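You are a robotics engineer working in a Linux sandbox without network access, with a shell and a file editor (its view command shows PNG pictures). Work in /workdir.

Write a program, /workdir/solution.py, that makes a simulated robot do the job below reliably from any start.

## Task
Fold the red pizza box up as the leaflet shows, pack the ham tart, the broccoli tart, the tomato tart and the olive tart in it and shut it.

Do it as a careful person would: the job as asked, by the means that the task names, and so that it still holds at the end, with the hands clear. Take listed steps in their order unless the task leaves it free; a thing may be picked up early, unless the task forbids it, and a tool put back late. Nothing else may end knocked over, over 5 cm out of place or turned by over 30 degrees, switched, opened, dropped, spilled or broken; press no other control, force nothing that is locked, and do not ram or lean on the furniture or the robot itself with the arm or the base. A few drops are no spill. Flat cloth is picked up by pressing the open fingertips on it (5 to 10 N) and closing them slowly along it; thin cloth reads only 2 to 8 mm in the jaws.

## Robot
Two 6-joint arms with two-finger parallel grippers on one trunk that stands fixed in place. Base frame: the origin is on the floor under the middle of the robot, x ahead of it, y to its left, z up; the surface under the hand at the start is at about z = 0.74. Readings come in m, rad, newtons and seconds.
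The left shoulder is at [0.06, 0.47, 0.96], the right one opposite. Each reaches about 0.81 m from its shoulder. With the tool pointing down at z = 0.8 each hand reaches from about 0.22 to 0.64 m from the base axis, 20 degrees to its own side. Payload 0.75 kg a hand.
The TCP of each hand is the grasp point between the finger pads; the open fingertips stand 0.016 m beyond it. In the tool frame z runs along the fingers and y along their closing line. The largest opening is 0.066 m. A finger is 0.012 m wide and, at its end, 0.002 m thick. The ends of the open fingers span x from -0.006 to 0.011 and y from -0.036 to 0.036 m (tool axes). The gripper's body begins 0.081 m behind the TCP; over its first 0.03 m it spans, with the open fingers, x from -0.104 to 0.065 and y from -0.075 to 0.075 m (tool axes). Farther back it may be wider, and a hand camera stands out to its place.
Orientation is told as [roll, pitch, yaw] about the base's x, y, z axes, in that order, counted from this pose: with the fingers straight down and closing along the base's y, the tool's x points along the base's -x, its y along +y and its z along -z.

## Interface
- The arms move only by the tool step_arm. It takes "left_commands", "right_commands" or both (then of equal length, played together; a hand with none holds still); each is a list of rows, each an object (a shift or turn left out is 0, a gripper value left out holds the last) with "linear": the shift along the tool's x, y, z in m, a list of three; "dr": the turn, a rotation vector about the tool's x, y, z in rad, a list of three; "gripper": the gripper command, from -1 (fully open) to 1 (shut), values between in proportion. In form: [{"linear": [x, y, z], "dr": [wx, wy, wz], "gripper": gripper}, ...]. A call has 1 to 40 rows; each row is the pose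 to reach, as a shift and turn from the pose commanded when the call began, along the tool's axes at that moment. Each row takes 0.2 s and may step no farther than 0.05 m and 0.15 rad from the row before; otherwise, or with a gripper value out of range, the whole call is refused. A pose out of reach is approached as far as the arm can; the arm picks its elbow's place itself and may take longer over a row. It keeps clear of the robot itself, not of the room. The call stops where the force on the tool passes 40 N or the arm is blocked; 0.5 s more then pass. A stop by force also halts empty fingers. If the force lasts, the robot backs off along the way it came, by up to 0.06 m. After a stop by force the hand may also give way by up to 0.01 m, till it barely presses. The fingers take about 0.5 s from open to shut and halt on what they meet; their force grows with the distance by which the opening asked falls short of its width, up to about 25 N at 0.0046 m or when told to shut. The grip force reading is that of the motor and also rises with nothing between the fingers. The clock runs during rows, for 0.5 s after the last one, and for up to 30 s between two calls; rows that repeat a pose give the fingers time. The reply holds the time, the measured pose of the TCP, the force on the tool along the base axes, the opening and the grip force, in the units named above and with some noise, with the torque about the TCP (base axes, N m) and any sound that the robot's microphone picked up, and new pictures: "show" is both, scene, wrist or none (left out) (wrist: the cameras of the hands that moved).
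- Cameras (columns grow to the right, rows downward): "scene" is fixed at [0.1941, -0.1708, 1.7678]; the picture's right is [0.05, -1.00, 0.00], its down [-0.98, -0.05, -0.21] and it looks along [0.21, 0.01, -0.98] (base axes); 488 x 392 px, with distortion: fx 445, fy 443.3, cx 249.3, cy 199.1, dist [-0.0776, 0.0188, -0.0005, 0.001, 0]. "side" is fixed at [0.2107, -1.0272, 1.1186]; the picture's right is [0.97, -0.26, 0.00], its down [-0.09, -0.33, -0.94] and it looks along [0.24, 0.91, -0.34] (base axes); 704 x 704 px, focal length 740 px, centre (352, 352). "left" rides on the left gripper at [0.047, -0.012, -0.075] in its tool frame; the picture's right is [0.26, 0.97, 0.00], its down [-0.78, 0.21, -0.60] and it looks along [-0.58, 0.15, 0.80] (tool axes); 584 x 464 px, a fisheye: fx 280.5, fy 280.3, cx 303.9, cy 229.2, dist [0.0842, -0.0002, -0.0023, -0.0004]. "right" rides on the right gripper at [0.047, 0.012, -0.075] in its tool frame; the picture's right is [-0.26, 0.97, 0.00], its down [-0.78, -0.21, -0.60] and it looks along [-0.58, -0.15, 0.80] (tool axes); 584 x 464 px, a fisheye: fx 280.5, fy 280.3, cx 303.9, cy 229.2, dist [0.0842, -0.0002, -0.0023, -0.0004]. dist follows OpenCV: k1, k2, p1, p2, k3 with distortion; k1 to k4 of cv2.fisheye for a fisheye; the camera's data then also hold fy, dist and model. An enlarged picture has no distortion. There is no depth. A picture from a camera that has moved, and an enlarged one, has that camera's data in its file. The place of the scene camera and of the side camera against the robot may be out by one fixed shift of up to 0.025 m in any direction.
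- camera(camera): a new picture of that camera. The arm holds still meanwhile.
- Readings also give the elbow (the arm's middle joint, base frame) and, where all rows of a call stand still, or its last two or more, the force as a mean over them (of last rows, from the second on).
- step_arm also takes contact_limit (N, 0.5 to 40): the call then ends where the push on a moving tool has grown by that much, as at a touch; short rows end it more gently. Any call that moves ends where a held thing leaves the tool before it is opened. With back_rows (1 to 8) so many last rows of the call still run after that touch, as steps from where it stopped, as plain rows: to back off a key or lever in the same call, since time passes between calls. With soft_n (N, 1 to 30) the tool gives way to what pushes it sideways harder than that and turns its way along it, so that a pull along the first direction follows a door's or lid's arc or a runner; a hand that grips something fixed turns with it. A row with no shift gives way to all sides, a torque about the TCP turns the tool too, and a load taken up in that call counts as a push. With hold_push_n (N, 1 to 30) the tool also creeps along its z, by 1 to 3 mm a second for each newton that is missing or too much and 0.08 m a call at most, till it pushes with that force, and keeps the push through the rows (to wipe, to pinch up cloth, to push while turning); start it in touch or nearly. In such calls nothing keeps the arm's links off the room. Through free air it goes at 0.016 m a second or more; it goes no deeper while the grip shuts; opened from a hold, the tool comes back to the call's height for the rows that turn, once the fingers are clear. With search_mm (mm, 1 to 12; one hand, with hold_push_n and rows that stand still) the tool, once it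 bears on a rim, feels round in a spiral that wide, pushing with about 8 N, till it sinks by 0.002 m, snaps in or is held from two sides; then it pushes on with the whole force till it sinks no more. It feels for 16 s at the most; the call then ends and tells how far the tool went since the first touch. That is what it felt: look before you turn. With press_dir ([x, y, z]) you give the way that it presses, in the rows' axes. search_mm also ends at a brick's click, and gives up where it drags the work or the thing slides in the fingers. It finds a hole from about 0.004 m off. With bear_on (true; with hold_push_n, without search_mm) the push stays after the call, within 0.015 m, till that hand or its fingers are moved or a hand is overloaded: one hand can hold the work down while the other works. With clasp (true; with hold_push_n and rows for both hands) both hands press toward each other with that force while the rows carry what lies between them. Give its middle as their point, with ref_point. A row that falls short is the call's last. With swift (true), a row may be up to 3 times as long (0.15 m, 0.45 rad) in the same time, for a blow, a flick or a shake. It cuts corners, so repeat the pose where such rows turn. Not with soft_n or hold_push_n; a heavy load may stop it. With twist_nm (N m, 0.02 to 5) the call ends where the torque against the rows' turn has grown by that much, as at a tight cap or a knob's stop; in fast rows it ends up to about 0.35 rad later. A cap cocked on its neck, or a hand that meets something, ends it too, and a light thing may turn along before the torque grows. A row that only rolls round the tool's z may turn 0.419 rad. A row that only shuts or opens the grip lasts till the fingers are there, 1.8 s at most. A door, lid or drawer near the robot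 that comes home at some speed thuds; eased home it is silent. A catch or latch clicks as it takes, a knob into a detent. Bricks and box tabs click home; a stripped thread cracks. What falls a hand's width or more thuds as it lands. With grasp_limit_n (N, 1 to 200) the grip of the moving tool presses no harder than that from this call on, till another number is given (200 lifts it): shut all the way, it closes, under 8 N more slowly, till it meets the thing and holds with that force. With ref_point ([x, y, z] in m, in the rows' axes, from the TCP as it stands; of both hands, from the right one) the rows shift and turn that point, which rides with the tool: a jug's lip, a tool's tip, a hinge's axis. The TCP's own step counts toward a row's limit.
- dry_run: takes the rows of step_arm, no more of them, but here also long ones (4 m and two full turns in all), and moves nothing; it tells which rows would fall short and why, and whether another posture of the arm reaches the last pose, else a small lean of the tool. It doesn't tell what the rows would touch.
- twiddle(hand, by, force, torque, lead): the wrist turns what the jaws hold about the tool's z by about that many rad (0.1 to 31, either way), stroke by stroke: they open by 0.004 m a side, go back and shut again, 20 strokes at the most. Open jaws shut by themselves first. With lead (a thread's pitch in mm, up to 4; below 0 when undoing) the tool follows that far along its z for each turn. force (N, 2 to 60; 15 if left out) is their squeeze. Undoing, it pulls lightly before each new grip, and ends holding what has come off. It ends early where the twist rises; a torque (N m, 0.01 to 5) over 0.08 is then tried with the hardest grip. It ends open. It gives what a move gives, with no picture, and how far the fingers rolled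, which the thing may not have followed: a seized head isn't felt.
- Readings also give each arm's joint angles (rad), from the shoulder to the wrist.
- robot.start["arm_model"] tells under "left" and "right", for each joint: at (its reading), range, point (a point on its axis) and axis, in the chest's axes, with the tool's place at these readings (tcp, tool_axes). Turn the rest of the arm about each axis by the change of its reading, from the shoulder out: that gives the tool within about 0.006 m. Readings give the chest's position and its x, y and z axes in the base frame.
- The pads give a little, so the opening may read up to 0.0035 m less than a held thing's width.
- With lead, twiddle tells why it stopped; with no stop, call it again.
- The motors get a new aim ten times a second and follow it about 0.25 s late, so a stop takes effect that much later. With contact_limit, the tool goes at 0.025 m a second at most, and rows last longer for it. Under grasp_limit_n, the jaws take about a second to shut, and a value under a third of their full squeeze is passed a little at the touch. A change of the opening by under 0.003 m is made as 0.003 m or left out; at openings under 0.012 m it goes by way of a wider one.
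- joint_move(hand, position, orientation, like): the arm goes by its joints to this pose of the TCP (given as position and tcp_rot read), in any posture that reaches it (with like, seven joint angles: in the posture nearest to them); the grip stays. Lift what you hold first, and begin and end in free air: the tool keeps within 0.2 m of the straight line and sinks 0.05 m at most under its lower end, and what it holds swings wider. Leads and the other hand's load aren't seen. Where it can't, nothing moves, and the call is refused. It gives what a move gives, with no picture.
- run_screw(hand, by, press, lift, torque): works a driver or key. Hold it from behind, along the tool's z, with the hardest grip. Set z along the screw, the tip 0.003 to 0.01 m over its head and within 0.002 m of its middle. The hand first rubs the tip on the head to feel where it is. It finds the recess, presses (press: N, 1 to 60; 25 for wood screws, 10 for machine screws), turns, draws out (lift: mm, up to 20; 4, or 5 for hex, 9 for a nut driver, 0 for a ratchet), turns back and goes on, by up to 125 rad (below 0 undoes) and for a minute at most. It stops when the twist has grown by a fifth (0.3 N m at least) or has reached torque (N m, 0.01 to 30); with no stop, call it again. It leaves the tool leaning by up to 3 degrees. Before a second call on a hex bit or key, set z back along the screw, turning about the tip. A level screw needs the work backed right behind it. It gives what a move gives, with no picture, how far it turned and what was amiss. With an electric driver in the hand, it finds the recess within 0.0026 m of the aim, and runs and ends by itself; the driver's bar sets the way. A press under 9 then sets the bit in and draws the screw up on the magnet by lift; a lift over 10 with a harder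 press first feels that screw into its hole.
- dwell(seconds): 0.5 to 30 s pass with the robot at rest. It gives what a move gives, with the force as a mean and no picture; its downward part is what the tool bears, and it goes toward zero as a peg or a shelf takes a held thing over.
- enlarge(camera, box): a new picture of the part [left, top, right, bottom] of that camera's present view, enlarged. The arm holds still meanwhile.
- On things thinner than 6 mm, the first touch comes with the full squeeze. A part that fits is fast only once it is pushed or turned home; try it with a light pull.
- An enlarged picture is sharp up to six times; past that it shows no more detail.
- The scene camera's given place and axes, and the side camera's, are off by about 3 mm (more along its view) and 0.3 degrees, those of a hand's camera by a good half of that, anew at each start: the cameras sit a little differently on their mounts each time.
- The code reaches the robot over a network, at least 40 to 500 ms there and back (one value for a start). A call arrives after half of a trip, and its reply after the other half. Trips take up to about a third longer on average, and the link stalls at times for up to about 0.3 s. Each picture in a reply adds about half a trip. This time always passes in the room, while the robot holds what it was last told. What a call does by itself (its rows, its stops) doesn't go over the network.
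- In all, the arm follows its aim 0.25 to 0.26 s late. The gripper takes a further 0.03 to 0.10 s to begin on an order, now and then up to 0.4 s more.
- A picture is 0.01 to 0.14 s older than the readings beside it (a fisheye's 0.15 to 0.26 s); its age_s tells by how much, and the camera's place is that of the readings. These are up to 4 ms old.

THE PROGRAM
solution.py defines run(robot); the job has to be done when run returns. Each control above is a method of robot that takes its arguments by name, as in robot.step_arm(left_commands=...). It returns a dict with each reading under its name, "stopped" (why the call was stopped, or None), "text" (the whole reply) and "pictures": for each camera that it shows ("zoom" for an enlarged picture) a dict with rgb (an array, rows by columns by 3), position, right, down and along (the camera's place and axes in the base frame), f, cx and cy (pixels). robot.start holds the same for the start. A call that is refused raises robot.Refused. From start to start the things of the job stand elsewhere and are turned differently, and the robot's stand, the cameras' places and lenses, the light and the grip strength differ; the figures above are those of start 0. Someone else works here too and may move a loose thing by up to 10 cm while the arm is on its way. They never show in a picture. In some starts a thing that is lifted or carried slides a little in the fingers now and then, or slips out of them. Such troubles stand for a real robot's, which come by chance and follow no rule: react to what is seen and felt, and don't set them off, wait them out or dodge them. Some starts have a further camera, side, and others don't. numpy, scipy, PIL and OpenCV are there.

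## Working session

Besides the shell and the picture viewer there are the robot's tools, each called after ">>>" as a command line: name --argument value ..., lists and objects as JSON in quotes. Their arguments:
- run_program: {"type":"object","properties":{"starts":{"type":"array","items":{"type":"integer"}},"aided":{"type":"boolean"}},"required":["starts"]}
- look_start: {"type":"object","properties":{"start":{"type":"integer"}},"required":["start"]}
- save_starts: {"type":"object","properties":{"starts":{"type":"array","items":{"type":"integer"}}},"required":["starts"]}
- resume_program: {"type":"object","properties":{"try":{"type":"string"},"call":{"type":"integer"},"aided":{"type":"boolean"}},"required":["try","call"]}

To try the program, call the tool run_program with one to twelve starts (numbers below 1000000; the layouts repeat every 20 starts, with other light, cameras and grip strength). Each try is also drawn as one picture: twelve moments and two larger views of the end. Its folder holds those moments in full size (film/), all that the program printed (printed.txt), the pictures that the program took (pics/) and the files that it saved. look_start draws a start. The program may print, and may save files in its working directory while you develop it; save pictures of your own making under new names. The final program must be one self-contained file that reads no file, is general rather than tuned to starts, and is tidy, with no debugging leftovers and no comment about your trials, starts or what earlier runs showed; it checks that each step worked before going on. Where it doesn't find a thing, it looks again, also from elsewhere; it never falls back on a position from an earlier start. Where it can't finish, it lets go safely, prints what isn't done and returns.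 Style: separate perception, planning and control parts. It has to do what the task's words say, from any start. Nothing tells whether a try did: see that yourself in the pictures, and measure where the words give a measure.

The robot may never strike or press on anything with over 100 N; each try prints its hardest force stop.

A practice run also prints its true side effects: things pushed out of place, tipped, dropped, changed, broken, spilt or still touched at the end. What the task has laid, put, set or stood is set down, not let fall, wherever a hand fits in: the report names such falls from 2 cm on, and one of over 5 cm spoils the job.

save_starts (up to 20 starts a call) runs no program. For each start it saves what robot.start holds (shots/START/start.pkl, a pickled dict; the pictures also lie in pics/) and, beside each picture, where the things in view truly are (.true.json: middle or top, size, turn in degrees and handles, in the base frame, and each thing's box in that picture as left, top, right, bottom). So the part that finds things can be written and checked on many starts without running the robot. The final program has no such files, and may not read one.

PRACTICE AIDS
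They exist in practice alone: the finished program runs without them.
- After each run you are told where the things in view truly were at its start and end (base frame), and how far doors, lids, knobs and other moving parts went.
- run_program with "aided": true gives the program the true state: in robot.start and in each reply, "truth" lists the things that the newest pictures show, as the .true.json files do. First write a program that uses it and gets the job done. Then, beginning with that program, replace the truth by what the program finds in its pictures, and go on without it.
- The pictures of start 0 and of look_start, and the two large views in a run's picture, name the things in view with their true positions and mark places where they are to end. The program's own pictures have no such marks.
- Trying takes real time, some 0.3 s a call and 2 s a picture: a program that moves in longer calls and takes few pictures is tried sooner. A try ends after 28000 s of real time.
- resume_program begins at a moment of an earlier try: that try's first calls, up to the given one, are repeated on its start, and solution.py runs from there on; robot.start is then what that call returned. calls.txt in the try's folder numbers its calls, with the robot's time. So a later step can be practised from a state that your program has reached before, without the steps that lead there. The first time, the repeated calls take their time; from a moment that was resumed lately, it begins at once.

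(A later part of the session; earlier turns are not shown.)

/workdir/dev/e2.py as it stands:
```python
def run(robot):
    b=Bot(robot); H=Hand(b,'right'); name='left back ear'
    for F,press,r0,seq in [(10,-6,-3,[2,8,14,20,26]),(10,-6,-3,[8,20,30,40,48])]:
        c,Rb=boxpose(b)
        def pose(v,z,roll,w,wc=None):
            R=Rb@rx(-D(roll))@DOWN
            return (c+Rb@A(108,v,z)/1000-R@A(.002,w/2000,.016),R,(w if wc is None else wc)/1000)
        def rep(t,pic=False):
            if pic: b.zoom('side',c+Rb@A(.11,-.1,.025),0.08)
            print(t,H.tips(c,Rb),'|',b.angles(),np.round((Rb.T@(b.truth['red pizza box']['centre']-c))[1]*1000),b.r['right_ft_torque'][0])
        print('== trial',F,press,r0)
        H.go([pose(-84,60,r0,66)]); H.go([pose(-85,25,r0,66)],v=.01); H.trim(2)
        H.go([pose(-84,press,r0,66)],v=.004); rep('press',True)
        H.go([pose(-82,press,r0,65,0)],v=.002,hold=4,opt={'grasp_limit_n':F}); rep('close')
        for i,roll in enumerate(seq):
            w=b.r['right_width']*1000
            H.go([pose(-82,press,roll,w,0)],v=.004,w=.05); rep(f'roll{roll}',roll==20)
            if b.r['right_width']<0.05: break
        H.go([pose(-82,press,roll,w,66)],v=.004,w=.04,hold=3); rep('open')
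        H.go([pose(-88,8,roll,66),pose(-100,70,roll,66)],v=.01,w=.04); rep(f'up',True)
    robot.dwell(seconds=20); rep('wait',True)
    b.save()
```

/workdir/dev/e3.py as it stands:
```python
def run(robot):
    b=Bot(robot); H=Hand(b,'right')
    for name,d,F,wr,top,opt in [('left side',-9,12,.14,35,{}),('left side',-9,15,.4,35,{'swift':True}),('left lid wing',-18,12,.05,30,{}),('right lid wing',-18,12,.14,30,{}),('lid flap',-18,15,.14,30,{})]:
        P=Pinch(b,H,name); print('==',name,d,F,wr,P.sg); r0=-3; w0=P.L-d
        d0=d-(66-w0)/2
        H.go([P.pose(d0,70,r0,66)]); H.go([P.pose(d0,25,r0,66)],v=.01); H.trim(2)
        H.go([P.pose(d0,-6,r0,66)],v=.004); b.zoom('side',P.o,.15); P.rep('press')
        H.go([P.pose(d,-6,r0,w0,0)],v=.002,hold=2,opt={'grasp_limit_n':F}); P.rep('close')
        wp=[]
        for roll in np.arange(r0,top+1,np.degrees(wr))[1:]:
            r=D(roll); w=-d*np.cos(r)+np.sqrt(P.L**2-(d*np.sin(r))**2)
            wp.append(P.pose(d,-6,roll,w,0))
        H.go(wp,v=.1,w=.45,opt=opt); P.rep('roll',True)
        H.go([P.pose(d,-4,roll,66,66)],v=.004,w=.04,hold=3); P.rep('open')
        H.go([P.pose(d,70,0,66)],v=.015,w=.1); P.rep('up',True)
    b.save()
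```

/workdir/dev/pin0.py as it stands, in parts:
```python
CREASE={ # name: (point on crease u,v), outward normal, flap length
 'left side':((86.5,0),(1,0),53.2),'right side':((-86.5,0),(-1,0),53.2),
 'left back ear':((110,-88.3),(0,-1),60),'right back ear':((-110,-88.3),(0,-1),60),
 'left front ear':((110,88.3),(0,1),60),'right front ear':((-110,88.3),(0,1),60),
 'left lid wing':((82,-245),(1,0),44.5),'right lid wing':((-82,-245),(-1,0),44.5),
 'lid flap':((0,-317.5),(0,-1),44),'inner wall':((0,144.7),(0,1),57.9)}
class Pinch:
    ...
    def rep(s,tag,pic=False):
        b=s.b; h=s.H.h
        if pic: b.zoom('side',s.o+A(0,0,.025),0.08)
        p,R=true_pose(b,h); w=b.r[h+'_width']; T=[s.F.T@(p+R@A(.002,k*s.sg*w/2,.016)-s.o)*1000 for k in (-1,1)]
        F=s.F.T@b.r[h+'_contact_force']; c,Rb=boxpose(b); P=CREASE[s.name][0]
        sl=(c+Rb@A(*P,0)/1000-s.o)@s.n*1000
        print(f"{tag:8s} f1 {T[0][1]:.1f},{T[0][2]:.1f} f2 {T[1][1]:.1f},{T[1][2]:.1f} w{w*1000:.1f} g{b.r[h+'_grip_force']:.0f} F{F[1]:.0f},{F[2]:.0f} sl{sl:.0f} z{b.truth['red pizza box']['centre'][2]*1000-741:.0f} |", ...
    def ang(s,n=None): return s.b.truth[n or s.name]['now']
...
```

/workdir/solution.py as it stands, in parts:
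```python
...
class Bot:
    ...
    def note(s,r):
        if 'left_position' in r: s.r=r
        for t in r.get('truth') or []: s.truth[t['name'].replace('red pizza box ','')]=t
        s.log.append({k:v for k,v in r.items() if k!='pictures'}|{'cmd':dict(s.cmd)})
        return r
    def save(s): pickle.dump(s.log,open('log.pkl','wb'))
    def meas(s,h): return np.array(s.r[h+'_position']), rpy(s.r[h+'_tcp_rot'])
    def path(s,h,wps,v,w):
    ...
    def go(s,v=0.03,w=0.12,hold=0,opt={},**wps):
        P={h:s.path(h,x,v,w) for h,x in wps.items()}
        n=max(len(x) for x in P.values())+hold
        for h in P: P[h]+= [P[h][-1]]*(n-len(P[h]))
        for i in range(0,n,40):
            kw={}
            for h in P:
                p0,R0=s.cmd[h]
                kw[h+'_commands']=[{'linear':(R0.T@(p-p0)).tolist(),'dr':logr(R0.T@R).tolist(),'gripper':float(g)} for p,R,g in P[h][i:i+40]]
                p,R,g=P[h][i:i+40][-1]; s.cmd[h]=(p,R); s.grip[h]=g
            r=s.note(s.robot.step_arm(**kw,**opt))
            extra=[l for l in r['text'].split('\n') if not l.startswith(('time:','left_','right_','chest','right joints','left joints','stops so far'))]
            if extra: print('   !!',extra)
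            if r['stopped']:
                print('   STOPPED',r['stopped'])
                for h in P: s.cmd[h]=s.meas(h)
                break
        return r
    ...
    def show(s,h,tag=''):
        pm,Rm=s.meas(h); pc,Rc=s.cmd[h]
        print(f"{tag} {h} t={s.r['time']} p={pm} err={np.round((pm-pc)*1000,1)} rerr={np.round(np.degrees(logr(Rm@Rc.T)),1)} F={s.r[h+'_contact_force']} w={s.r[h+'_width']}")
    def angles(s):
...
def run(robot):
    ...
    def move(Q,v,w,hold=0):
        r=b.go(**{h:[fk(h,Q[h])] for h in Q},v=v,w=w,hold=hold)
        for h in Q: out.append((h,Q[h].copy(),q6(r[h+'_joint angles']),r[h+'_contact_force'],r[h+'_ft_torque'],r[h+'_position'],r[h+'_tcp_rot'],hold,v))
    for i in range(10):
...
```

```bash
cd /workdir
cat > dev/a_geo.py <<'EOF'
from dataclasses import dataclass, field, replace

import cv2
import numpy as np
from scipy.ndimage import map_coordinates
from scipy.optimize import least_squares
from scipy.spatial.transform import Rotation

# ---------------------------------------------------------------------------
# Geometry
# ---------------------------------------------------------------------------

MM = 0.001
X, Y, Z = np.eye(3)
rad, deg = np.radians, np.degrees
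TOOL_DOWN = np.diag([-1.0, 1.0, -1.0])


def vec(*values):
    return np.array(values, float)


def unit(v):
    return v / np.linalg.norm(v)


def rot(rotvec):
    return Rotation.from_rotvec(rotvec).as_matrix()


def rotvec(matrix):
    return Rotation.from_matrix(matrix).as_rotvec()


def rot_x(a):
    c, s = np.cos(a), np.sin(a)
    return np.array([[1, 0, 0], [0, c, -s], [0, s, c]])


def rot_y(a):
    c, s = np.cos(a), np.sin(a)
    return np.array([[c, 0, s], [0, 1, 0], [-s, 0, c]])


def rot_z(a):
    c, s = np.cos(a), np.sin(a)
    return np.array([[c, -s, 0], [s, c, 0], [0, 0, 1]])


def wrap(angle):
    return (angle + np.pi) % (2 * np.pi) - np.pi


def tool_axes(along, closing):
    """Tool orientation with the fingers along one direction, closing along another."""
    z = unit(along)
    y = unit(closing - z * (closing @ z))
    return np.stack([np.cross(y, z), y, z], axis=1)


class Kinematics:
    """Joint angles to tool pose and back, for one arm."""

    UPPER, OFFSET, FORE, HAND = 0.3, 0.06, 0.3, 0.2
    LOW = vec(-3.054, -1.815, 0.035, -3.054, -1.8326, -3.054)
    HIGH = vec(3.054, 1.2217, 3.1067, 3.054, 2.199, 3.054)
    FLANGE = np.array([[0, 0, 1], [0, 1, 0], [-1, 0, 0.0]])

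    def __init__(self, side):
        left = side == "left"
        self.shoulder = vec(0.06, 0.47 if left else -0.47, 0.96)
        self.sign = vec(-1, 1, 1, -1, 1, -1) if left else np.ones(6)

    def chain(self, q):
        """Tool position and axes, then each joint's axis and a point on it."""
        q = q * self.sign
        waist = rot_z(q[0])
        upper = waist @ rot_y(q[1])
        fore = upper @ rot_y(q[2] - np.pi / 2)
        rolled = fore @ rot_x(q[3])
        hand = rolled @ rot_y(q[4]) @ rot_x(q[5])
        elbow = self.shoulder + upper @ vec(self.OFFSET, 0, self.UPPER)
        wrist = elbow + fore[:, 0] * self.FORE
        axes = np.array([Z, waist[:, 1], waist[:, 1], fore[:, 0], rolled[:, 1], hand[:, 0]])
        points = np.array([self.shoulder, self.shoulder, elbow, wrist, wrist, wrist])
        return wrist + hand[:, 0] * self.HAND, hand @ self.FLANGE, axes * self.sign[:, None], points

    def forward(self, q):
        return self.chain(q)[:2]

    def inverse(self, p, R):
        """Joint angles with the elbow up and the wrist bent down, or None if too far."""
        w = p - R[:, 2] * self.HAND - self.shoulder
        reach, span = np.hypot(w[0], w[1]), np.linalg.norm(w)
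        a, b = np.hypot(self.OFFSET, self.UPPER), self.FORE
        if not 0.1 < span < a + b:
            return None
        bend = np.arctan2(self.OFFSET, self.UPPER)
        q0 = np.arctan2(w[1], w[0])
        q1 = np.arctan2(reach, w[2]) - np.arccos((a * a + span * span - b * b) / (2 * a * span)) - bend
        q2 = np.pi - np.arccos((a * a + b * b - span * span) / (2 * a * b)) + bend
        m = (rot_z(q0) @ rot_y(q1 + q2 - np.pi / 2)).T @ R @ self.FLANGE.T
        q3 = np.arctan2(m[1, 0], -m[2, 0])
        q4 = np.arccos(np.clip(m[0, 0], -1, 1))
        q5 = np.arctan2(m[0, 1], m[0, 2])
        return vec(q0, q1, q2, q3, q4, q5) * self.sign

    def margin(self, q):
        """How far (rad) a posture is from the joints' ends and from a straight wrist or elbow."""
        if q is None:
            return -1.0
        q = q * self.sign
        return min((q - self.LOW).min(), (self.HIGH - q).min(), q[4] - 0.2, q[2] - 0.35)


EOF
cat > dev/b_ctl.py <<'EOF'
# ---------------------------------------------------------------------------
# Control
# ---------------------------------------------------------------------------

OPEN = 0.066


class Failure(Exception):
    """A step of the job could not be done."""


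@dataclass
class Way:
    """A true tool pose, with the opening asked and the force and torque to exert there."""

    p: np.ndarray
    R: np.ndarray
    width: float = OPEN
    force: np.ndarray = field(default_factory=lambda: np.zeros(3))
    torque: np.ndarray = field(default_factory=lambda: np.zeros(3))

    def toward(self, other, t):
        def mix(a, b):
            return a + (b - a) * t

        R = self.R @ rot(rotvec(self.R.T @ other.R) * t)
        return Way(mix(self.p, other.p), R, mix(self.width, other.width),
                   mix(self.force, other.force), mix(self.torque, other.torque))

    def shifted(self, by, **changes):
        return replace(self, p=self.p + by, **changes)


class Arm:
    """Turns true tool poses into commands, allowing for soft, sticky, offset joints."""

    STIFFNESS = vec(60, 100, 160, 10, 35, 10)
    FRICTION = vec(2.8, 13.5, 6.5, 3.5, 3.5, 2.5) * 0.001
    SAG = vec(0, 50, 22, 70, 45, 0) * 0.001

    def __init__(self, side, reply):
        self.side = side
        self.kin = Kinematics(side)
        self.offset, self.shift, self.tool = np.zeros(6), np.zeros(3), np.zeros(3)
        self.bias, self.lean = np.zeros(6), np.zeros(6)
        self.read(reply)
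        self.goal = Way(*self.pose(), self.width)
        self.restart()

    def read(self, reply):
        side = self.side
        self.read_p = np.array(reply[side + "_position"])
        self.read_R = Rotation.from_euler("xyz", reply[side + "_tcp_rot"]).as_matrix() @ TOOL_DOWN
        self.width = reply[side + "_width"]
        self.grip_force = reply[side + "_grip_force"]
        self.force = np.array(reply[side + "_contact_force"])
        q = self.kin.inverse(self.read_p, self.read_R)
        self.q = np.delete(reply[side + "_joint angles"], 2) if q is None else q

    def restart(self):
        """Take the measured pose as the commanded one, as the robot does after a stop."""
        self.command = (self.read_p, self.read_R)
        self.goal = Way(*self.pose(), self.goal.width)
        self.lean[:] = 0

    def pose(self, q=None):
        """Where the tool truly is at these (or the present) joint readings."""
        p, R = self.kin.forward((self.q if q is None else q) + self.offset)
        return p + self.shift + R @ self.tool, R

    def joints(self, way):
        q = self.kin.inverse(way.p - self.shift - way.R @ self.tool, way.R)
        return None if q is None else q - self.offset

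    def margin(self, ways):
        return min(self.kin.margin(self.joints(way)) for way in ways)

    def aim(self, way):
        """The pose to command so that the tool comes to rest at the way point."""
        q, before = self.joints(way), self.joints(self.goal)
        if q is None:
            raise Failure(f"the {self.side} hand can't reach that far")
        if before is not None:
            self.lean = np.clip(self.lean + (q - before) / 0.002, -1, 1)
        self.goal = way
        p, R, axes, points = self.kin.chain(q)
        sag = np.cross(axes, p - 0.1 * R[:, 2] - points)[:, 2] * self.SAG
        load = (np.cross(axes, p - points) @ way.force + axes @ way.torque) / self.STIFFNESS
        return self.kin.forward(q + self.bias + self.lean * self.FRICTION + sag + load)

    def learn_error(self):
        """Fold what is left of the position error into the next commands."""
        error = self.joints(self.goal) - self.q
        off = np.abs(error) > 0.0008
        self.bias = np.clip(self.bias + error * off, -0.03, 0.03)
        self.lean = np.where(off, np.sign(error), self.lean)

    def error(self):
        return np.linalg.norm(self.pose()[0] - self.goal.p)


class Rig:
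    """The robot: plays paths on its arms and takes pictures."""

    ROW_SHIFT, ROW_TURN, ROWS = 0.048, 0.145, 40

    def __init__(self, robot):
        self.robot = robot
        self.reply = robot.start
        self.arms = {side: Arm(side, robot.start) for side in ("left", "right")}
        self.left, self.right = self.arms["left"], self.arms["right"]

    def note(self, reply):
        if "left_position" in reply:
            self.reply = reply
            for arm in self.arms.values():
                arm.read(reply)
        return reply

    def anchor(self, arm):
        """Make the commanded pose known exactly; only in free air."""
        p, R = arm.aim(Way(*arm.pose(), arm.goal.width))
        angles = Rotation.from_matrix(R @ TOOL_DOWN).as_euler("xyz")
        self.note(self.robot.joint_move(hand=arm.side, position=p.tolist(), orientation=angles.tolist()))
        arm.command = (p, R)

    def play(self, paths, speed=0.03, turn=0.1, hold=1, **options):
        """Move arms through their way points (speed in m, turn in rad a row); True unless stopped."""
        rows = {arm: self._rows(arm, ways, speed, turn) for arm, ways in paths.items()}
        count = max(len(r) for r in rows.values()) + hold
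        for r in rows.values():
            r += [r[-1]] * (count - len(r))
        for first in range(0, count, self.ROWS):
            calls = {}
            for arm, r in rows.items():
                part, (p0, R0) = r[first:first + self.ROWS], arm.command
                calls[arm.side + "_commands"] = [
                    {"linear": (R0.T @ (w.p - p0)).tolist(), "dr": rotvec(R0.T @ w.R).tolist(),
                     "gripper": float(np.clip(1 - 2 * w.width / OPEN, -1, 1))} for w in part]
                arm.command = (part[-1].p, part[-1].R)
            if self.note(self.robot.step_arm(**calls, **options))["stopped"]:
                for arm in rows:
                    arm.restart()
                return False
        return True

    def _rows(self, arm, ways, speed, turn):
        def steps(a, b, shift, angle):
            need = max(np.linalg.norm(b.p - a.p) / shift, np.linalg.norm(rotvec(a.R.T @ b.R)) / angle)
            count = max(1, int(np.ceil(need - 1e-6)))
            return [a.toward(b, (i + 1) / count) for i in range(count)]

        rows, last = [], Way(*arm.command, arm.goal.width)
        for way in ways:
            for step in steps(arm.goal, way, speed, turn):
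                row = Way(*arm.aim(step), step.width)
                rows += steps(last, row, self.ROW_SHIFT, self.ROW_TURN)
                last = row
        return rows

    def move(self, arm, ways, **options):
        return self.play({arm: ways}, **options)

    def settle(self, arm, tolerance=0.8 * MM, tries=3):
        """Trim a free hand onto its goal."""
        for _ in range(tries):
            if arm.error() < tolerance:
                break
            arm.learn_error()
            self.move(arm, [arm.goal], hold=2)


EOF
cat > dev/x_dev.py <<'EOF'
import pickle
np.set_printoptions(precision=1, suppress=True, linewidth=160)
CAL0={'right':(np.radians([-0.1222,-0.134,-0.2675,1.2176,-1.2923,5.5237]),vec(-4.79,-2.76,-3.09)/1000,vec(-.6,-.07,-1.54)/1000)}
class Dev(Rig):
    def __init__(s,robot,anchor=True):
        s.truth={}; super().__init__(robot); s.note(robot.start)
        for h,c in CAL0.items(): a=s.arms[h]; a.offset,a.shift,a.tool=c; a.restart()
        if anchor:
            for a in s.arms.values(): s.anchor(a)
    def note(s,r):
        for t in r.get('truth') or []: s.truth[t['name'].replace('red pizza box ','')]=t
        extra=[l for l in r['text'].split('\n') if l and not l.startswith(('time:','left_','right_','chest','right joints','left joints','stops so far'))]
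        if extra and 'pictures' not in r or r.get('stopped') or any('sound' in l or 'short' in l for l in extra): print('   !!',str(extra)[:200])
        return super().note(r)
    def zoom(s,P,half,c='side'):
        cam=SIDE if c=='side' else SCENE
        q=np.array(P)-cam['position']; z=q@cam['along']; x=cam['f']*(q@cam['right'])/z+cam['cx']; y=cam['f']*(q@cam['down'])/z+cam['cy']
        H,W=cam['hw']; a=half*cam['f']/z; b=a*H/W
        return s.note(s.robot.enlarge(camera=c,box=[int(max(0,x-a)),int(max(0,y-b)),int(min(W,x+a)),int(min(H,y+b))]))['pictures']['zoom']
    def pic(s,c): return s.note(s.robot.camera(camera=c))['pictures'][c]
    def angles(s): return ' '.join(f"{''.join(w[0] for w in n.split()) if ' ' in n else n}={t['now']:.0f}" for n,t in s.truth.items() if 'now' in t and abs(t['now'])>0.7)
    def box(s):
        t=s.truth['red pizza box']; c=np.array(t['centre']); c[2]=0.74; return c,rot_z(rad(t['yaw']+180))
    def ang(s,n): return s.truth[n]['now']
SIDE=dict(position=vec(0.2107,-1.0272,1.1186),right=vec(.97,-.26,0),down=vec(-.09,-.33,-.94),along=vec(.24,.91,-.34),f=740,cx=352,cy=352,hw=(704,704))
SCENE=dict(position=vec(0.1941,-0.1708,1.7678),right=vec(.05,-1,0),down=vec(-.98,-.05,-.21),along=vec(.21,.01,-.98),f=445,cx=249,cy=199,hw=(392,488))
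CREASE={'left side':((86.5,0),(1,0),53.2),'right side':((-86.5,0),(-1,0),53.2),
 'left back ear':((110,-88.3),(0,-1),60),'right back ear':((-110,-88.3),(0,-1),60),
 'left front ear':((110,88.3),(0,1),60),'right front ear':((-110,88.3),(0,1),60),
 'left lid wing':((82,-245),(1,0),44.5),'right lid wing':((-82,-245),(-1,0),44.5),
 'lid flap':((0,-317.5),(0,-1),44),'inner wall':((0,144.7),(0,1),57.9),'front wall':((0,91.6),(0,1),53),'back wall':((0,-91.6),(0,-1),53)}
class Plane:
    """2D work in the plane across a crease: n outward, z up, mm; roll>0 leans the hand inward"""
    def __init__(s,b,arm,name,at=None,sg=None,test=((-8,5,0),(-8,5,45))):
        s.b=b; s.a=arm; s.name=name; c,Rb=b.box(); P,n,s.L=CREASE[name]; s.P=P=at or P
        s.o=c+Rb@vec(*P,0)/1000; s.n=Rb@vec(*n,0); s.t=np.cross(s.n,Z); s.F=np.stack([s.t,s.n,Z],1)
        sc={}
        for s.sg in (1,-1): sc[s.sg]=min(3.05-abs(q[5]) if (q:=arm.joints(s.f1(*t,60))) is not None else -9 for t in test)
        s.sg=sg or max(sc,key=sc.get)
    def R(s,roll):
        r=rad(roll); return tool_axes(s.n*np.sin(r)-Z*np.cos(r),s.sg*(s.n*np.cos(r)+Z*np.sin(r)))
    def at(s,k,d,z,roll,w,wc=None,F=(0,0),M=0,t=0):
        R=s.R(roll); off=R@vec(.002,k*s.sg*w/2000,.016); f=s.n*F[0]+Z*F[1]
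        return Way(s.o+s.F@vec(t,d,z)/1000-off,R,(w if wc is None else wc)/1000,f,np.cross(off,f)+M*s.t)
    def f1(s,*a,**k): return s.at(-1,*a,**k)
    def f2(s,*a,**k): return s.at(1,*a,**k)
    def mid(s,*a,**k): return s.at(0,*a,**k)
    def rep(s,tag,pic=0):
        b=s.b
        if pic: b.zoom(s.o+vec(0,0,.025),pic)
        p,R=s.a.pose(); w=s.a.width; T=[s.F.T@(p+R@vec(.002,k*s.sg*w/2,.016)-s.o)*1000 for k in (-1,1)]
        F=s.F.T@s.a.force; c,Rb=b.box(); sl=s.F.T@(c+Rb@vec(*s.P,0)/1000-s.o)*1000; z=s.F.T@R[:,2]
        print(f"{tag:7s} t{T[0][0]:.0f} f1 {T[0][1]:.1f},{T[0][2]:.1f} f2 {T[1][1]:.1f},{T[1][2]:.1f} r{deg(np.arctan2(z[1],-z[2])):.0f} w{w*1000:.1f} g{s.a.grip_force:.0f} F{F[1]:.0f},{F[2]:.0f} sl{sl[0]:.0f},{sl[1]:.0f} z{b.truth['red pizza box']['centre'][2]*1000-741:.0f} |",b.angles())
EOF
cat > mk <<'EOF'
#!/bin/bash
cd /workdir; cat dev/[a-w]_*.py dev/x_dev.py dev/$1 > solution.py; python3 -m py_compile solution.py
EOF
chmod +x mk
cat > dev/e5.py <<'EOF'
def run(robot):
    b=Dev(robot); a=b.right; name='left back ear'; N=(0,-14)
    def approach(P,d,r0):
        b.move(a,[P.f1(d,70,r0,66)]); b.move(a,[P.f1(d,12,r0,66)],speed=.012); P.rep('near'); b.settle(a); P.rep('trim')
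        b.move(a,[P.f1(d,3.3,r0,66),P.f1(d,3.3,r0,66,F=N)],speed=.003,hold=2); P.rep('press')
    def leave(P,d,roll):
        b.move(a,[replace(a.goal,width=OPEN,force=0*Z,torque=0*Z).shifted(P.F@vec(0,0,.006))],speed=.003,hold=2)
        b.move(a,[P.f1(d,15,roll,66),P.f1(d,40,roll/2,66),P.f1(d,80,0,66)],speed=.012); P.rep('up',.08)
    P=Plane(b,a,name); approach(P,4,-3)
    b.move(a,[P.f1(4,3.3,-3,56,0,F=N)],speed=.002,hold=3,grasp_limit_n=10); P.rep('close')
    d=5
    b.move(a,[P.f1(d,4,48,55,0,F=N)],speed=.006,turn=.06); P.rep('roll'); leave(P,d,48)
    for top in (45,45,45):
        P=Plane(b,a,name); th=b.ang(name); e=60*np.cos(rad(th)); d=min(-8,e+5-66) if e<53 else e+4-66
        d=max(d,-10); print('== again',th,d); approach(P,d,0); w=max(e-d,5)
        b.move(a,[P.f1(d,3.3,0,(66+w)/2,F=N),P.f1(d,3.3,0,w,0,F=N)],speed=.002,hold=3,grasp_limit_n=10); P.rep('close')
        for roll in (15,30,top):
            b.move(a,[P.f1(d,3.8,roll,a.width*1000,0,F=N)],speed=.006,turn=.06); P.rep(f'roll{roll}',.08*(roll==top))
        leave(P,d,top)
EOF
./mk e5.py
```

```text
(no output)
```

>>> run_program --starts '[0]' --aided true

```text
start 0: the program ran to its end; ended at 92 s after 53 calls; force stops 6, the hardest at 44 N; side effects: none; picture: runs/018_start0/film.png
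truly, at the start (base frame, m): red pizza box middle [0.376, -0.22, 0.741], turned -171.0 degrees; ham tart middle [0.365, 0.156, 0.758], turned 80.0 degrees; red pizza box inside top [0.376, -0.221, 0.743], turned -171.0 degrees; broccoli tart middle [0.377, 0.021, 0.759], turned 151.0 degrees; tomato tart middle [0.457, 0.164, 0.759], turned 106.0 degrees; olive tart middle [0.536, -0.019, 0.756], turned -139.0 degrees; red pizza box front wall middle [0.358, -0.103, 0.741], turned to -0.0 degrees (shut 90.0, open 0.0); red pizza box wall top middle [0.354, -0.073, 0.741], turned to -0.0 degrees (shut 90.0, open 0.0); red pizza box right front ear middle [0.247, -0.121, 0.741], turned to -0.0 degrees (shut 90.0, open 0.0); red pizza box inner wall middle [0.349, -0.044, 0.741], turned to -0.0 degrees (shut 90.0, open 0.0); red pizza box right side middle [0.264, -0.237, 0.741], turned to 0.0 degrees (shut 90.0, open 0.0); serving slate middle [0.46, 0.085, 0.744], turned -90.0 degrees; red pizza box left front ear middle [0.47, -0.087, 0.741], turned to -0.0 degrees (shut 90.0, open 0.0); red pizza box left side middle [0.488, -0.203, 0.741], turned to 0.0 degrees (shut 90.0, open 0.0); red pizza box back wall middle [0.394, -0.337, 0.741], turned to -0.0 degrees (shut 90.0, open 0.0); red pizza box right back ear middle [0.282, -0.353, 0.741], turned to 0.0 degrees (shut 90.0, open 0.0)
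truly, at the end (base frame, m): red pizza box middle [0.384, -0.216, 0.742], turned -171.0 degrees; ham tart middle [0.365, 0.157, 0.758], turned 80.0 degrees; red pizza box inside top [0.384, -0.218, 0.743], turned -171.0 degrees; broccoli tart middle [0.377, 0.022, 0.759], turned 150.0 degrees; tomato tart middle [0.457, 0.165, 0.759], turned 105.0 degrees; olive tart middle [0.536, -0.019, 0.756], turned -138.0 degrees; red pizza box left back ear middle [0.515, -0.314, 0.742], turned to 1.2 degrees (shut 90.0, open 0.0); red pizza box back wall middle [0.403, -0.333, 0.742], turned to 0.0 degrees (shut 90.0, open 0.0); red pizza box left lid wing middle [0.524, -0.431, 0.742], turned to 0.0 degrees (shut 90.0, open 0.0); red pizza box left side middle [0.496, -0.198, 0.742], turned to -0.0 degrees (shut 90.0, open 0.0); red pizza box lid middle [0.422, -0.445, 0.742], turned to -0.0 degrees (shut 90.0, open 0.0); box leaflet middle [0.731, -0.282, 0.873], turned -83.0 degrees; red pizza box right back ear middle [0.292, -0.351, 0.742], turned to 0.0 degrees (shut 90.0, open 0.0); red pizza box left front ear middle [0.477, -0.082, 0.742], turned to 0.2 degrees (shut 90.0, open 0.0); red pizza box right lid wing middle [0.321, -0.465, 0.742], turned to 0.0 degrees (shut 90.0, open 0.0); red pizza box lid flap middle [0.439, -0.552, 0.742], turned to 0.0 degrees (shut 90.0, open 0.0)
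truly, parts that move: red pizza box front wall turns from 90 (shut) to 0 (open) degrees: -0 at the start, -0 to -0 on the way, -0 at the end; red pizza box wall top turns from 90 (shut) to 0 (open) degrees: -0 at the start, -0 to -0 on the way, -0 at the end; red pizza box right front ear turns from 90 (shut) to 0 (open) degrees: -0 at the start, -0 to -0 on the way, -0 at the end; red pizza box inner wall turns from 90 (shut) to 0 (open) degrees: -0 at the start, -0 to -0 on the way, -0 at the end; red pizza box right side turns from 90 (shut) to 0 (open) degrees: 0 at the start, 0 to 0 on the way, 0 at the end; red pizza box left front ear turns from 90 (shut) to 0 (open) degrees: -0 at the start, -0 to 0.2 on the way, 0.2 at the end; red pizza box left side turns from 90 (shut) to 0 (open) degrees: 0 at the start, -0.1 to 0 on the way, -0 at the end; red pizza box back wall turns from 90 (shut) to 0 (open) degrees: -0 at the start, -0 to -0 on the way, 0 at the end

trim    t0 f1 -1.9,11.7 f2 64.1,11.9 r0 w66.0 g0 F3,2 sl0,0 z1 | 
   !! ['stopped in row 6 (right hand): the force on the tool passed its limit at 44 N (the readings are from after the stop); the commanded pose is now the measured one']
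press   t0 f1 -1.1,3.3 f2 64.5,4.4 r1 w65.6 g0 F0,5 sl0,0 z1 | 
close   t1 f1 -0.2,3.7 f2 48.0,4.4 r1 w48.2 g4 F-5,27 sl0,1 z1 | 
roll15  t1 f1 1.3,3.9 f2 17.6,8.0 r14 w16.8 g0 F-2,26 sl0,2 z1 | 
roll30  t3 f1 4.7,4.1 f2 4.7,4.1 r28 w0.0 g0 F11,34 sl2,8 z1 | 
   !! ['stopped in row 3 (right hand): the force on the tool passed its limit at 40 N (the readings are from after the stop); the commanded pose is now the measured one']
roll45  t3 f1 4.2,4.1 f2 4.2,4.1 r32 w0.0 g0 F-6,2 sl2,8 z1 | 
up      t-0 f1 -0.7,75.0 f2 65.3,75.0 r-0 w66.0 g0 F-3,-4 sl-3,-1 z1 | 
== again 0.6 -2.0032898380692714
near    t-2 f1 -0.9,12.8 f2 65.1,12.2 r-0 w66.0 g0 F0,4 sl0,0 z1 | 
trim    t0 f1 -1.3,10.9 f2 64.7,11.0 r0 w66.0 g0 F-3,-6 sl0,0 z1 | 
press   t1 f1 -0.3,3.7 f2 65.7,4.1 r0 w66.0 g0 F-1,30 sl0,0 z1 | 
close   t1 f1 -0.5,3.8 f2 58.3,4.4 r1 w58.8 g9 F2,28 sl0,0 z1 | lbe=2
roll15  t2 f1 0.7,3.9 f2 27.7,10.5 r14 w27.8 g1 F-3,22 sl0,1 z1 | 
roll30  t4 f1 4.7,3.8 f2 4.7,3.8 r27 w0.0 g20 F8,24 sl1,5 z1 | 
   !! ['stopped in row 5 (right hand): the force on the tool passed its limit at 40 N (the readings are from after the stop); the commanded pose is now the measured one']
roll45  t4 f1 4.4,3.9 f2 4.4,3.9 r37 w0.0 g0 F-8,2 sl1,4 z1 | lbe=1
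up      t0 f1 -0.8,79.4 f2 65.0,79.7 r0 w65.8 g0 F-4,-4 sl-5,-2 z1 | lbe=1
== again 0.8 -2.005848559441745
near    t-2 f1 -2.6,18.9 f2 63.2,18.8 r-0 w65.8 g0 F1,4 sl0,0 z1 | lbe=1
trim    t0 f1 -2.2,12.1 f2 63.6,12.1 r0 w65.8 g0 F1,-4 sl0,0 z1 | lbe=1
press   t0 f1 -2.0,3.4 f2 63.8,3.9 r0 w65.8 g0 F1,38 sl0,0 z1 | lbe=1
close   t-0 f1 -1.8,3.6 f2 60.2,4.3 r1 w62.0 g9 F2,35 sl0,0 z1 | lbe=2
   !! ['stopped in row 2 (right hand): the force on the tool passed its limit at 40 N (the readings are from after the stop); the commanded pose is now the measured one']
roll15  t0 f1 -2.3,3.4 f2 63.2,5.5 r2 w65.6 g0 F-1,6 sl0,0 z1 | lbe=1
roll30  t6 f1 9.6,4.0 f2 9.6,4.0 r27 w0.0 g20 F-3,19 sl6,11 z1 | lbe=1
   !! ['stopped in row 6 (right hand): the force on the tool passed its limit at 40 N (the readings are from after the stop); the commanded pose is now the measured one']
roll45  t6 f1 10.0,4.1 f2 10.0,4.1 r36 w0.0 g0 F-7,2 sl5,11 z1 | lbe=1
up      t1 f1 -1.3,74.5 f2 64.7,74.8 r0 w66.0 g0 F-3,-3 sl-1,1 z1 | lbe=1
```

```bash
cd /workdir && head -14 runs/018_start0/printed.txt
```

```text
near    t-2 f1 3.8,14.7 f2 69.7,11.2 r-3 w66.0 g0 F0,4 sl0,0 z0 | 
trim    t0 f1 4.2,10.6 f2 70.1,7.1 r-3 w66.0 g0 F-3,-3 sl0,0 z0 | 
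press   t1 f1 6.1,3.7 f2 71.6,1.1 r-2 w65.6 g0 F-2,36 sl0,0 z1 | 
close   t1 f1 5.9,3.7 f2 60.3,1.5 r-2 w54.4 g9 F0,38 sl0,0 z1 | 
   !! ['stopped in row 3 (right hand): the force on the tool passed its limit at 40 N (the readings are from after the stop); the commanded pose is now the measured one']
roll    t-0 f1 4.2,4.0 f2 61.6,4.3 r0 w57.4 g0 F-1,0 sl-0,-1 z1 | 
up      t-2 f1 5.6,84.6 f2 71.5,83.8 r-1 w66.0 g0 F-3,-3 sl-0,-1 z1 | 
== again 0.0 -2.0
near    t-4 f1 -3.5,22.5 f2 62.5,21.6 r-1 w66.0 g0 F0,4 sl0,0 z1 | 
trim    t0 f1 -1.9,11.7 f2 64.1,11.9 r0 w66.0 g0 F3,2 sl0,0 z1 | 
   !! ['stopped in row 6 (right hand): the force on the tool passed its limit at 44 N (the readings are from after the stop); the commanded pose is now the measured one']
press   t0 f1 -1.1,3.3 f2 64.5,4.4 r1 w65.6 g0 F0,5 sl0,0 z1 | 
close   t1 f1 -0.2,3.7 f2 48.0,4.4 r1 w48.2 g4 F-5,27 sl0,1 z1 | 
roll15  t1 f1 1.3,3.9 f2 17.6,8.0 r14 w16.8 g0 F-2,26 sl0,2 z1 | 
```

```bash
cd /workdir && cat > dev/e6.py <<'EOF'
def run(robot):
    b=Dev(robot); a=b.right; out=[]; rng=np.random.default_rng(0)
    def log(tag): out.append((tag,a.kin.inverse(*a.command),a.q.copy(),a.joints(a.goal),a.lean.copy(),np.r_[a.force,b.reply['right_ft_torque']],b.reply['time']))
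    for p,R in [(vec(.36,-.68,.74),TOOL_DOWN),(vec(.5,-.72,.74),rot_x(.5)@TOOL_DOWN),(vec(.32,-.7,.74),rot_y(-.5)@rot_z(-1)@TOOL_DOWN)]:
        W=lambda z,F=0*Z:Way(p+Z*z/1000-R@vec(.002,0,.016),R,0.003,F,np.cross(R@vec(.002,0,.016),F))
        b.move(a,[a.goal.shifted(Z*.08),W(120)]); log('far')
        for z,sp in [(60,.02),(40,.01),(50,.004),(47,.004),(44,.004),(45,.004),(80,.02),(20,.02),(10,.004)]:
            b.move(a,[W(z)],speed=sp); log('free'); b.move(a,[W(z)],hold=3); log('hold')
        b.move(a,[W(1)],speed=.003); log('touch')
        for k in range(10):
            F=vec(rng.uniform(-2,2),rng.uniform(-2,2),-rng.uniform(3,9)); w=W(1,F); w.torque=w.torque+rng.uniform(-.1,.1,3)
            b.move(a,[a.goal.toward(w,.5),w],hold=2); log('press')
    pickle.dump(out,open('id.pkl','wb'))
EOF
./mk e6.py
```

```text
(no output)
```

>>> run_program --starts '[0]' --aided true

```text
start 0: the program ran to its end; ended at 153 s after 92 calls; force stops 0; side effects: oak table is still touched; picture: runs/019_start0/film.png
truly, at the start (base frame, m): red pizza box middle [0.376, -0.22, 0.741], turned -171.0 degrees; ham tart middle [0.365, 0.156, 0.758], turned 80.0 degrees; red pizza box inside top [0.376, -0.221, 0.743], turned -171.0 degrees; broccoli tart middle [0.377, 0.021, 0.759], turned 151.0 degrees; tomato tart middle [0.457, 0.164, 0.759], turned 106.0 degrees; olive tart middle [0.536, -0.019, 0.756], turned -139.0 degrees; red pizza box front wall middle [0.358, -0.103, 0.741], turned to -0.0 degrees (shut 90.0, open 0.0); red pizza box wall top middle [0.354, -0.073, 0.741], turned to -0.0 degrees (shut 90.0, open 0.0); red pizza box right front ear middle [0.247, -0.121, 0.741], turned to -0.0 degrees (shut 90.0, open 0.0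); red pizza box inner wall middle [0.349, -0.044, 0.741], turned to -0.0 degrees (shut 90.0, open 0.0); red pizza box right side middle [0.264, -0.237, 0.741], turned to 0.0 degrees (shut 90.0, open 0.0); serving slate middle [0.46, 0.085, 0.744], turned -90.0 degrees; red pizza box left front ear middle [0.47, -0.087, 0.741], turned to -0.0 degrees (shut 90.0, open 0.0); red pizza box left side middle [0.488, -0.203, 0.741], turned to 0.0 degrees (shut 90.0, open 0.0); red pizza box back wall middle [0.394, -0.337, 0.741], turned to -0.0 degrees (shut 90.0, open 0.0); red pizza box right back ear middle [0.282, -0.353, 0.741], turned to 0.0 degrees (shut 90.0, open 0.0)
truly, at the end (base frame, m): red pizza box middle [0.376, -0.22, 0.741], turned -171.0 degrees; ham tart middle [0.365, 0.156, 0.758], turned 80.0 degrees; red pizza box inside top [0.376, -0.221, 0.743], turned -171.0 degrees; broccoli tart middle [0.377, 0.021, 0.759], turned 151.0 degrees; tomato tart middle [0.457, 0.164, 0.759], turned 106.0 degrees; olive tart middle [0.536, -0.019, 0.756], turned -139.0 degrees; red pizza box lid flap middle [0.427, -0.556, 0.741], turned to 0.0 degrees (shut 90.0, open 0.0); red pizza box right lid wing middle [0.31, -0.467, 0.741], turned to 0.0 degrees (shut 90.0, open 0.0); red pizza box lid middle [0.411, -0.448, 0.741], turned to 0.0 degrees (shut 90.0, open 0.0); serving slate middle [0.46, 0.085, 0.744], turned -90.0 degrees; red pizza box inner wall middle [0.349, -0.044, 0.741], turned to -0.0 degrees (shut 90.0, open 0.0); red pizza box wall top middle [0.354, -0.073, 0.741], turned to -0.0 degrees (shut 90.0, open 0.0); red pizza box left lid wing middle [0.513, -0.436, 0.741], turned to 0.0 degrees (shut 90.0, open 0.0); red pizza box front wall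 middle [0.358, -0.103, 0.741], turned to -0.0 degrees (shut 90.0, open 0.0); red pizza box right back ear middle [0.282, -0.353, 0.741], turned to 0.0 degrees (shut 90.0, open 0.0); red pizza box left front ear middle [0.47, -0.087, 0.741], turned to -0.0 degrees (shut 90.0, open 0.0)
truly, parts that move: red pizza box front wall turns from 90 (shut) to 0 (open) degrees: -0 at the start, -0 to -0 on the way, -0 at the end; red pizza box wall top turns from 90 (shut) to 0 (open) degrees: -0 at the start, -0 to -0 on the way, -0 at the end; red pizza box right front ear turns from 90 (shut) to 0 (open) degrees: -0 at the start, -0 to -0 on the way, -0 at the end; red pizza box inner wall turns from 90 (shut) to 0 (open) degrees: -0 at the start, -0 to -0 on the way, -0 at the end; red pizza box right side turns from 90 (shut) to 0 (open) degrees: 0 at the start, 0 to 0 on the way, 0 at the end; red pizza box left front ear turns from 90 (shut) to 0 (open) degrees: -0 at the start, -0 to -0 on the way, -0 at the end; red pizza box left side turns from 90 (shut) to 0 (open) degrees: 0 at the start, 0 to 0 on the way, 0 at the end; red pizza box back wall turns from 90 (shut) to 0 (open) degrees: -0 at the start, -0 to -0 on the way, -0 at the end
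```

```bash
cd /workdir && cat > tmp/id4.py <<'EOF'
import pickle,sys
exec(open('dev/a_geo.py').read()); np.set_printoptions(precision=1,suppress=True,linewidth=170)
out=pickle.load(open('runs/019_start0/id.pkl','rb')); k=Kinematics('right')
E=[];T=[];G=[]
for i,(tag,qc,q,qg,lean,w,t) in enumerate(out):
    p,R,ax,pts=k.chain(q); J=np.vstack([np.cross(ax,p-pts).T,ax.T]); tau=J.T@w; g=np.cross(ax,p-.1*R[:,2]-pts)[:,2]
    E.append(q-qc);T.append(tau);G.append(g)
    if i<30: print(f'{tag:5s}',lean[:3],'q-qc',(q-qc)*1000,'err',(q-qg)*1000,'tau',tau,'F',w[:3])
E,T,G=map(np.array,(E,T,G))
for j in range(6):
    X=np.c_[E[:,j],G[:,j],np.ones(len(E))]; c=np.linalg.lstsq(X,T[:,j],rcond=None)[0]; print(j,c,(X@c-T[:,j]).std().round(2),T[:,j].std().round(2))
EOF
python3 tmp/id4.py
```

```text
far   [-1.  1. -1.] q-qc [ 0.   1.  12.8 -0.5  1.9 -1. ] err [-2.8 -3.8  0.9 -4.1 -1.5 -3.5] tau [ 0.   0.8  3.8 -0.1  2.3 -0. ] F [-8.3  5.9  0.7]
free  [-1.  1.  1.] q-qc [ 0.7  2.  -4.5 -2.   7.2  3.3] err [-2.1 -2.8 -2.7 -5.6  3.8  0.8] tau [-0.4 -2.1 -2.3 -0.1 -0.4  0. ] F [ 2.5 -2.8  4.9]
hold  [-1.  1.  1.] q-qc [ 0.7  2.2 -4.4 -2.   6.9  3.3] err [-2.1 -2.6 -2.6 -5.6  3.5  0.8] tau [-0.5 -1.8 -1.6 -0.1 -0.1  0. ] F [ 1.1 -2.2  4.8]
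free  [-1.  1.  1.] q-qc [ 0.1  1.8 -2.7 -3.7  5.4  4.1] err [-2.7 -3.  -0.6 -7.2  2.   1.6] tau [ 0.1 -2.  -1.9  0.1 -0.3  0. ] F [ 2.4 -1.3  4.8]
hold  [-1.  1.  1.] q-qc [ 0.1  1.8 -2.7 -3.7  5.4  4.1] err [-2.7 -3.  -0.6 -7.2  2.   1.6] tau [-0.3 -1.9 -2.  -0.  -0.4  0. ] F [ 2.3 -2.4  4.4]
free  [-1. -1. -1.] q-qc [-0.2 35.3 11.4 -1.9 -0.7  2.2] err [-3.   3.5  0.3 -5.5  2.9 -0.3] tau [-0.2  2.5  2.2 -0.   0.3  0. ] F [-2.5  1.1 -6.4]
hold  [-1. -1. -1.] q-qc [-0.3 35.7 10.2 -1.9  0.1  2. ] err [-3.1  3.9 -0.9 -5.5  3.7 -0.5] tau [-0.1  2.8  2.   0.   0.1  0. ] F [-1.6  0.9 -7.5]
free  [-1.   1.  -0.2] q-qc [-0.2  2.   2.4 -1.4  5.2  1.7] err [-3.  -2.8 -3.6 -5.   1.8 -0.8] tau [-0.2 -1.2 -0.3 -0.2  0.4 -0.1] F [-1.1 -0.1  4.3]
hold  [-1.   1.  -0.2] q-qc [-0.2  2.   2.4 -1.4  5.2  1.7] err [-3.  -2.8 -3.6 -5.   1.8 -0.8] tau [ 0.2 -0.7  0.1  0.   0.5 -0. ] F [-0.6  1.   3.1]
free  [-1.   1.   0.5] q-qc [ 0.9 -1.3  1.  -3.3  0.3  4.3] err [-1.9 -6.1 -0.2 -6.9 -3.1  1.8] tau [-0.3 -1.5 -1.8 -0.2 -0.3 -0. ] F [ 2.  -2.5  3.6]
hold  [-1.   1.   0.5] q-qc [ 0.9 -1.1  1.  -3.3 -0.   4.3] err [-1.9 -5.9 -0.2 -6.9 -3.4  1.8] tau [ 0.6 -1.8 -1.7  0.1 -0.2 -0. ] F [3.  0.  4.4]
free  [-1.  -0.2  0.3] q-qc [ 0.1 18.8  1.5 -1.3  0.2  1.1] err [-2.7 -2.5 -1.2 -4.9  1.9 -1.4] tau [ 0.   0.3 -0.2  0.1 -0.5  0.1] F [ 0.9 -0.3 -2.1]
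hold  [-1.  -0.2  0.3] q-qc [ 0.1 18.   3.  -1.3 -0.5  1.1] err [-2.7 -3.3  0.3 -4.9  1.3 -1.4] tau [-0.   0.5 -0.1  0.1 -0.4  0.1] F [ 0.6 -0.3 -2.2]
free  [-1. -1. -1.] q-qc [ 0.6 35.5 12.3 -2.1 -5.5  3.3] err [-2.2  3.7  0.9 -5.7 -1.8  0.8] tau [-0.3  3.   2.2 -0.1 -0.  -0. ] F [-1.6  0.2 -8.4]
hold  [-1. -1. -1.] q-qc [ 0.1 34.8 12.6 -1.4 -5.8  0.3] err [-2.7  3.   1.1 -5.  -2.2 -2.2] tau [-0.   2.3  1.1 -0.1 -0.4 -0. ] F [ 0.4 -0.4 -7.1]
free  [-1.  1.  1.] q-qc [-0.8  0.5 -1.4 -0.4  4.  -0.3] err [-3.6 -4.3  1.  -3.9  0.6 -2.8] tau [ 0.1 -1.7 -1.5  0.1 -0.2  0. ] F [ 2.  -1.1  4.2]
hold  [-1.  1.  1.] q-qc [-0.9  0.3 -0.5 -0.4  3.3 -0.3] err [-3.7 -4.5  1.9 -3.9 -0.1 -2.8] tau [ 0.1 -1.8 -2.   0.1 -0.5  0. ] F [ 3.3 -1.7  3.7]
free  [-1.  1.  1.] q-qc [ 0.1  0.6  0.  -2.4  1.7  2.8] err [-2.7 -4.2  2.6 -6.  -1.7  0.3] tau [ 0.1 -2.  -1.8  0.1 -0.2  0. ] F [ 2.5 -1.4  4.9]
hold  [-1.  1.  1.] q-qc [ 0.1  0.6  0.  -2.4  1.7  2.8] err [-2.7 -4.2  2.6 -6.  -1.7  0.3] tau [-0.  -2.1 -1.8  0.1 -0.2  0. ] F [ 2.1 -1.4  5.2]
touch [-1.  1.  1.] q-qc [-0.3  3.2 -0.7 -3.1  1.1  5.3] err [-3.1 -1.6  2.  -6.6 -2.2  2.8] tau [-0.4 -1.8 -1.3 -0.  -0.   0.1] F [ 0.8 -1.6  4.8]
press [-1.  1.  1.] q-qc [ 4.3 -6.1 -1.2  4.7  5.6  5.6] err [  0.1  -1.3   2.1 -18.1  -4.5  -4.9] tau [ 0.9 -4.  -1.2  0.5  0.5  0.1] F [-0.1  3.4 12.2]
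press [-1.  1.  1.] q-qc [ -7.4 -21.   -6.9 -15.5  -3.9 -14.3] err [-5.9 -1.8  3.5  5.9 -4.9 -6.9] tau [-1.2 -6.9 -2.3 -0.8  0.5 -0.2] F [-4.9 -1.3 20. ]
press [-1.  1.  1.] q-qc [  5.3 -19.   -1.4   5.7  11.7   7.7] err [ -1.8  -1.8   2.9 -13.1  -6.2   4.3] tau [ 0.7 -5.6  0.2  0.5  2.   0.2] F [-5.1  6.6 20.6]
press [-1.  1.  1.] q-qc [ 5.6 -9.3 -4.6  5.1 -4.1  9.2] err [ -0.9  -1.7   2.8 -14.2  -5.4   4. ] tau [ 0.7 -5.2 -1.9  0.4  0.2  0.1] F [-0.5  3.  14.7]
press [-1.  1.  1.] q-qc [  1.6 -29.2  -7.9  -8.2   2.1   6.5] err [ -1.4  -2.1   3.  -10.7  -4.8   0.7] tau [-0.4 -7.7 -3.2 -0.2  0.2 -0. ] F [-1.9  0.  21.3]
press [-1.  1.  1.] q-qc [-0.7 -9.3 -1.1 -6.6  3.2 -8.1] err [-3.7 -2.   3.2 -3.9 -5.5 -7. ] tau [-0.3 -6.1 -3.8 -0.4 -0.2 -0.2] F [ 1.9 -2.8 15.8]
press [-1.  1.  1.] q-qc [ -9.1 -30.3 -11.7 -16.6  -4.6  -7.6] err [-5.  -2.   2.7 -0.1 -4.4 -6.3] tau [-1.9 -9.6 -6.7 -1.1 -0.9 -0.2] F [ 2.2 -8.6 23.4]
press [-1.  1.  1.] q-qc [  0.9 -14.7  -3.9  -1.4   4.4   4.2] err [-3.4 -1.6  2.5 -4.7 -4.3 -1.1] tau [-0.5 -5.6 -0.9 -0.1  1.1  0.1] F [-5.1  2.2 18.2]
press [-1.  1.  1.] q-qc [  0.1 -30.1 -14.4  -7.8 -13.2  -5.7] err [-3.2 -2.   2.8 -4.6 -4.1  1. ] tau [ -0.9 -10.2  -7.5  -0.5  -1.4  -0.1] F [ 5.  -6.7 24. ]
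press [-1.  1.  1.] q-qc [  9.8 -17.2  -5.1   6.3   2.   -5.4] err [-3.6 -2.1  2.9 -4.6 -4.2  0.6] tau [ 1.9 -5.9 -2.6  0.5  0.3 -0.1] F [ 2.3  4.3 17.1]
0 [147.2   0.   -0.1] 0.59 0.93
1 [170.6   8.6   0.6] 1.64 4.0
2 [287.1  12.9   1. ] 1.7 2.58
3 [44.9  6.2  0.1] 0.37 0.64
4 [122.1  22.5  -0.3] 1.08 1.39
5 [3.6 0.  0. ] 0.08 0.08
```

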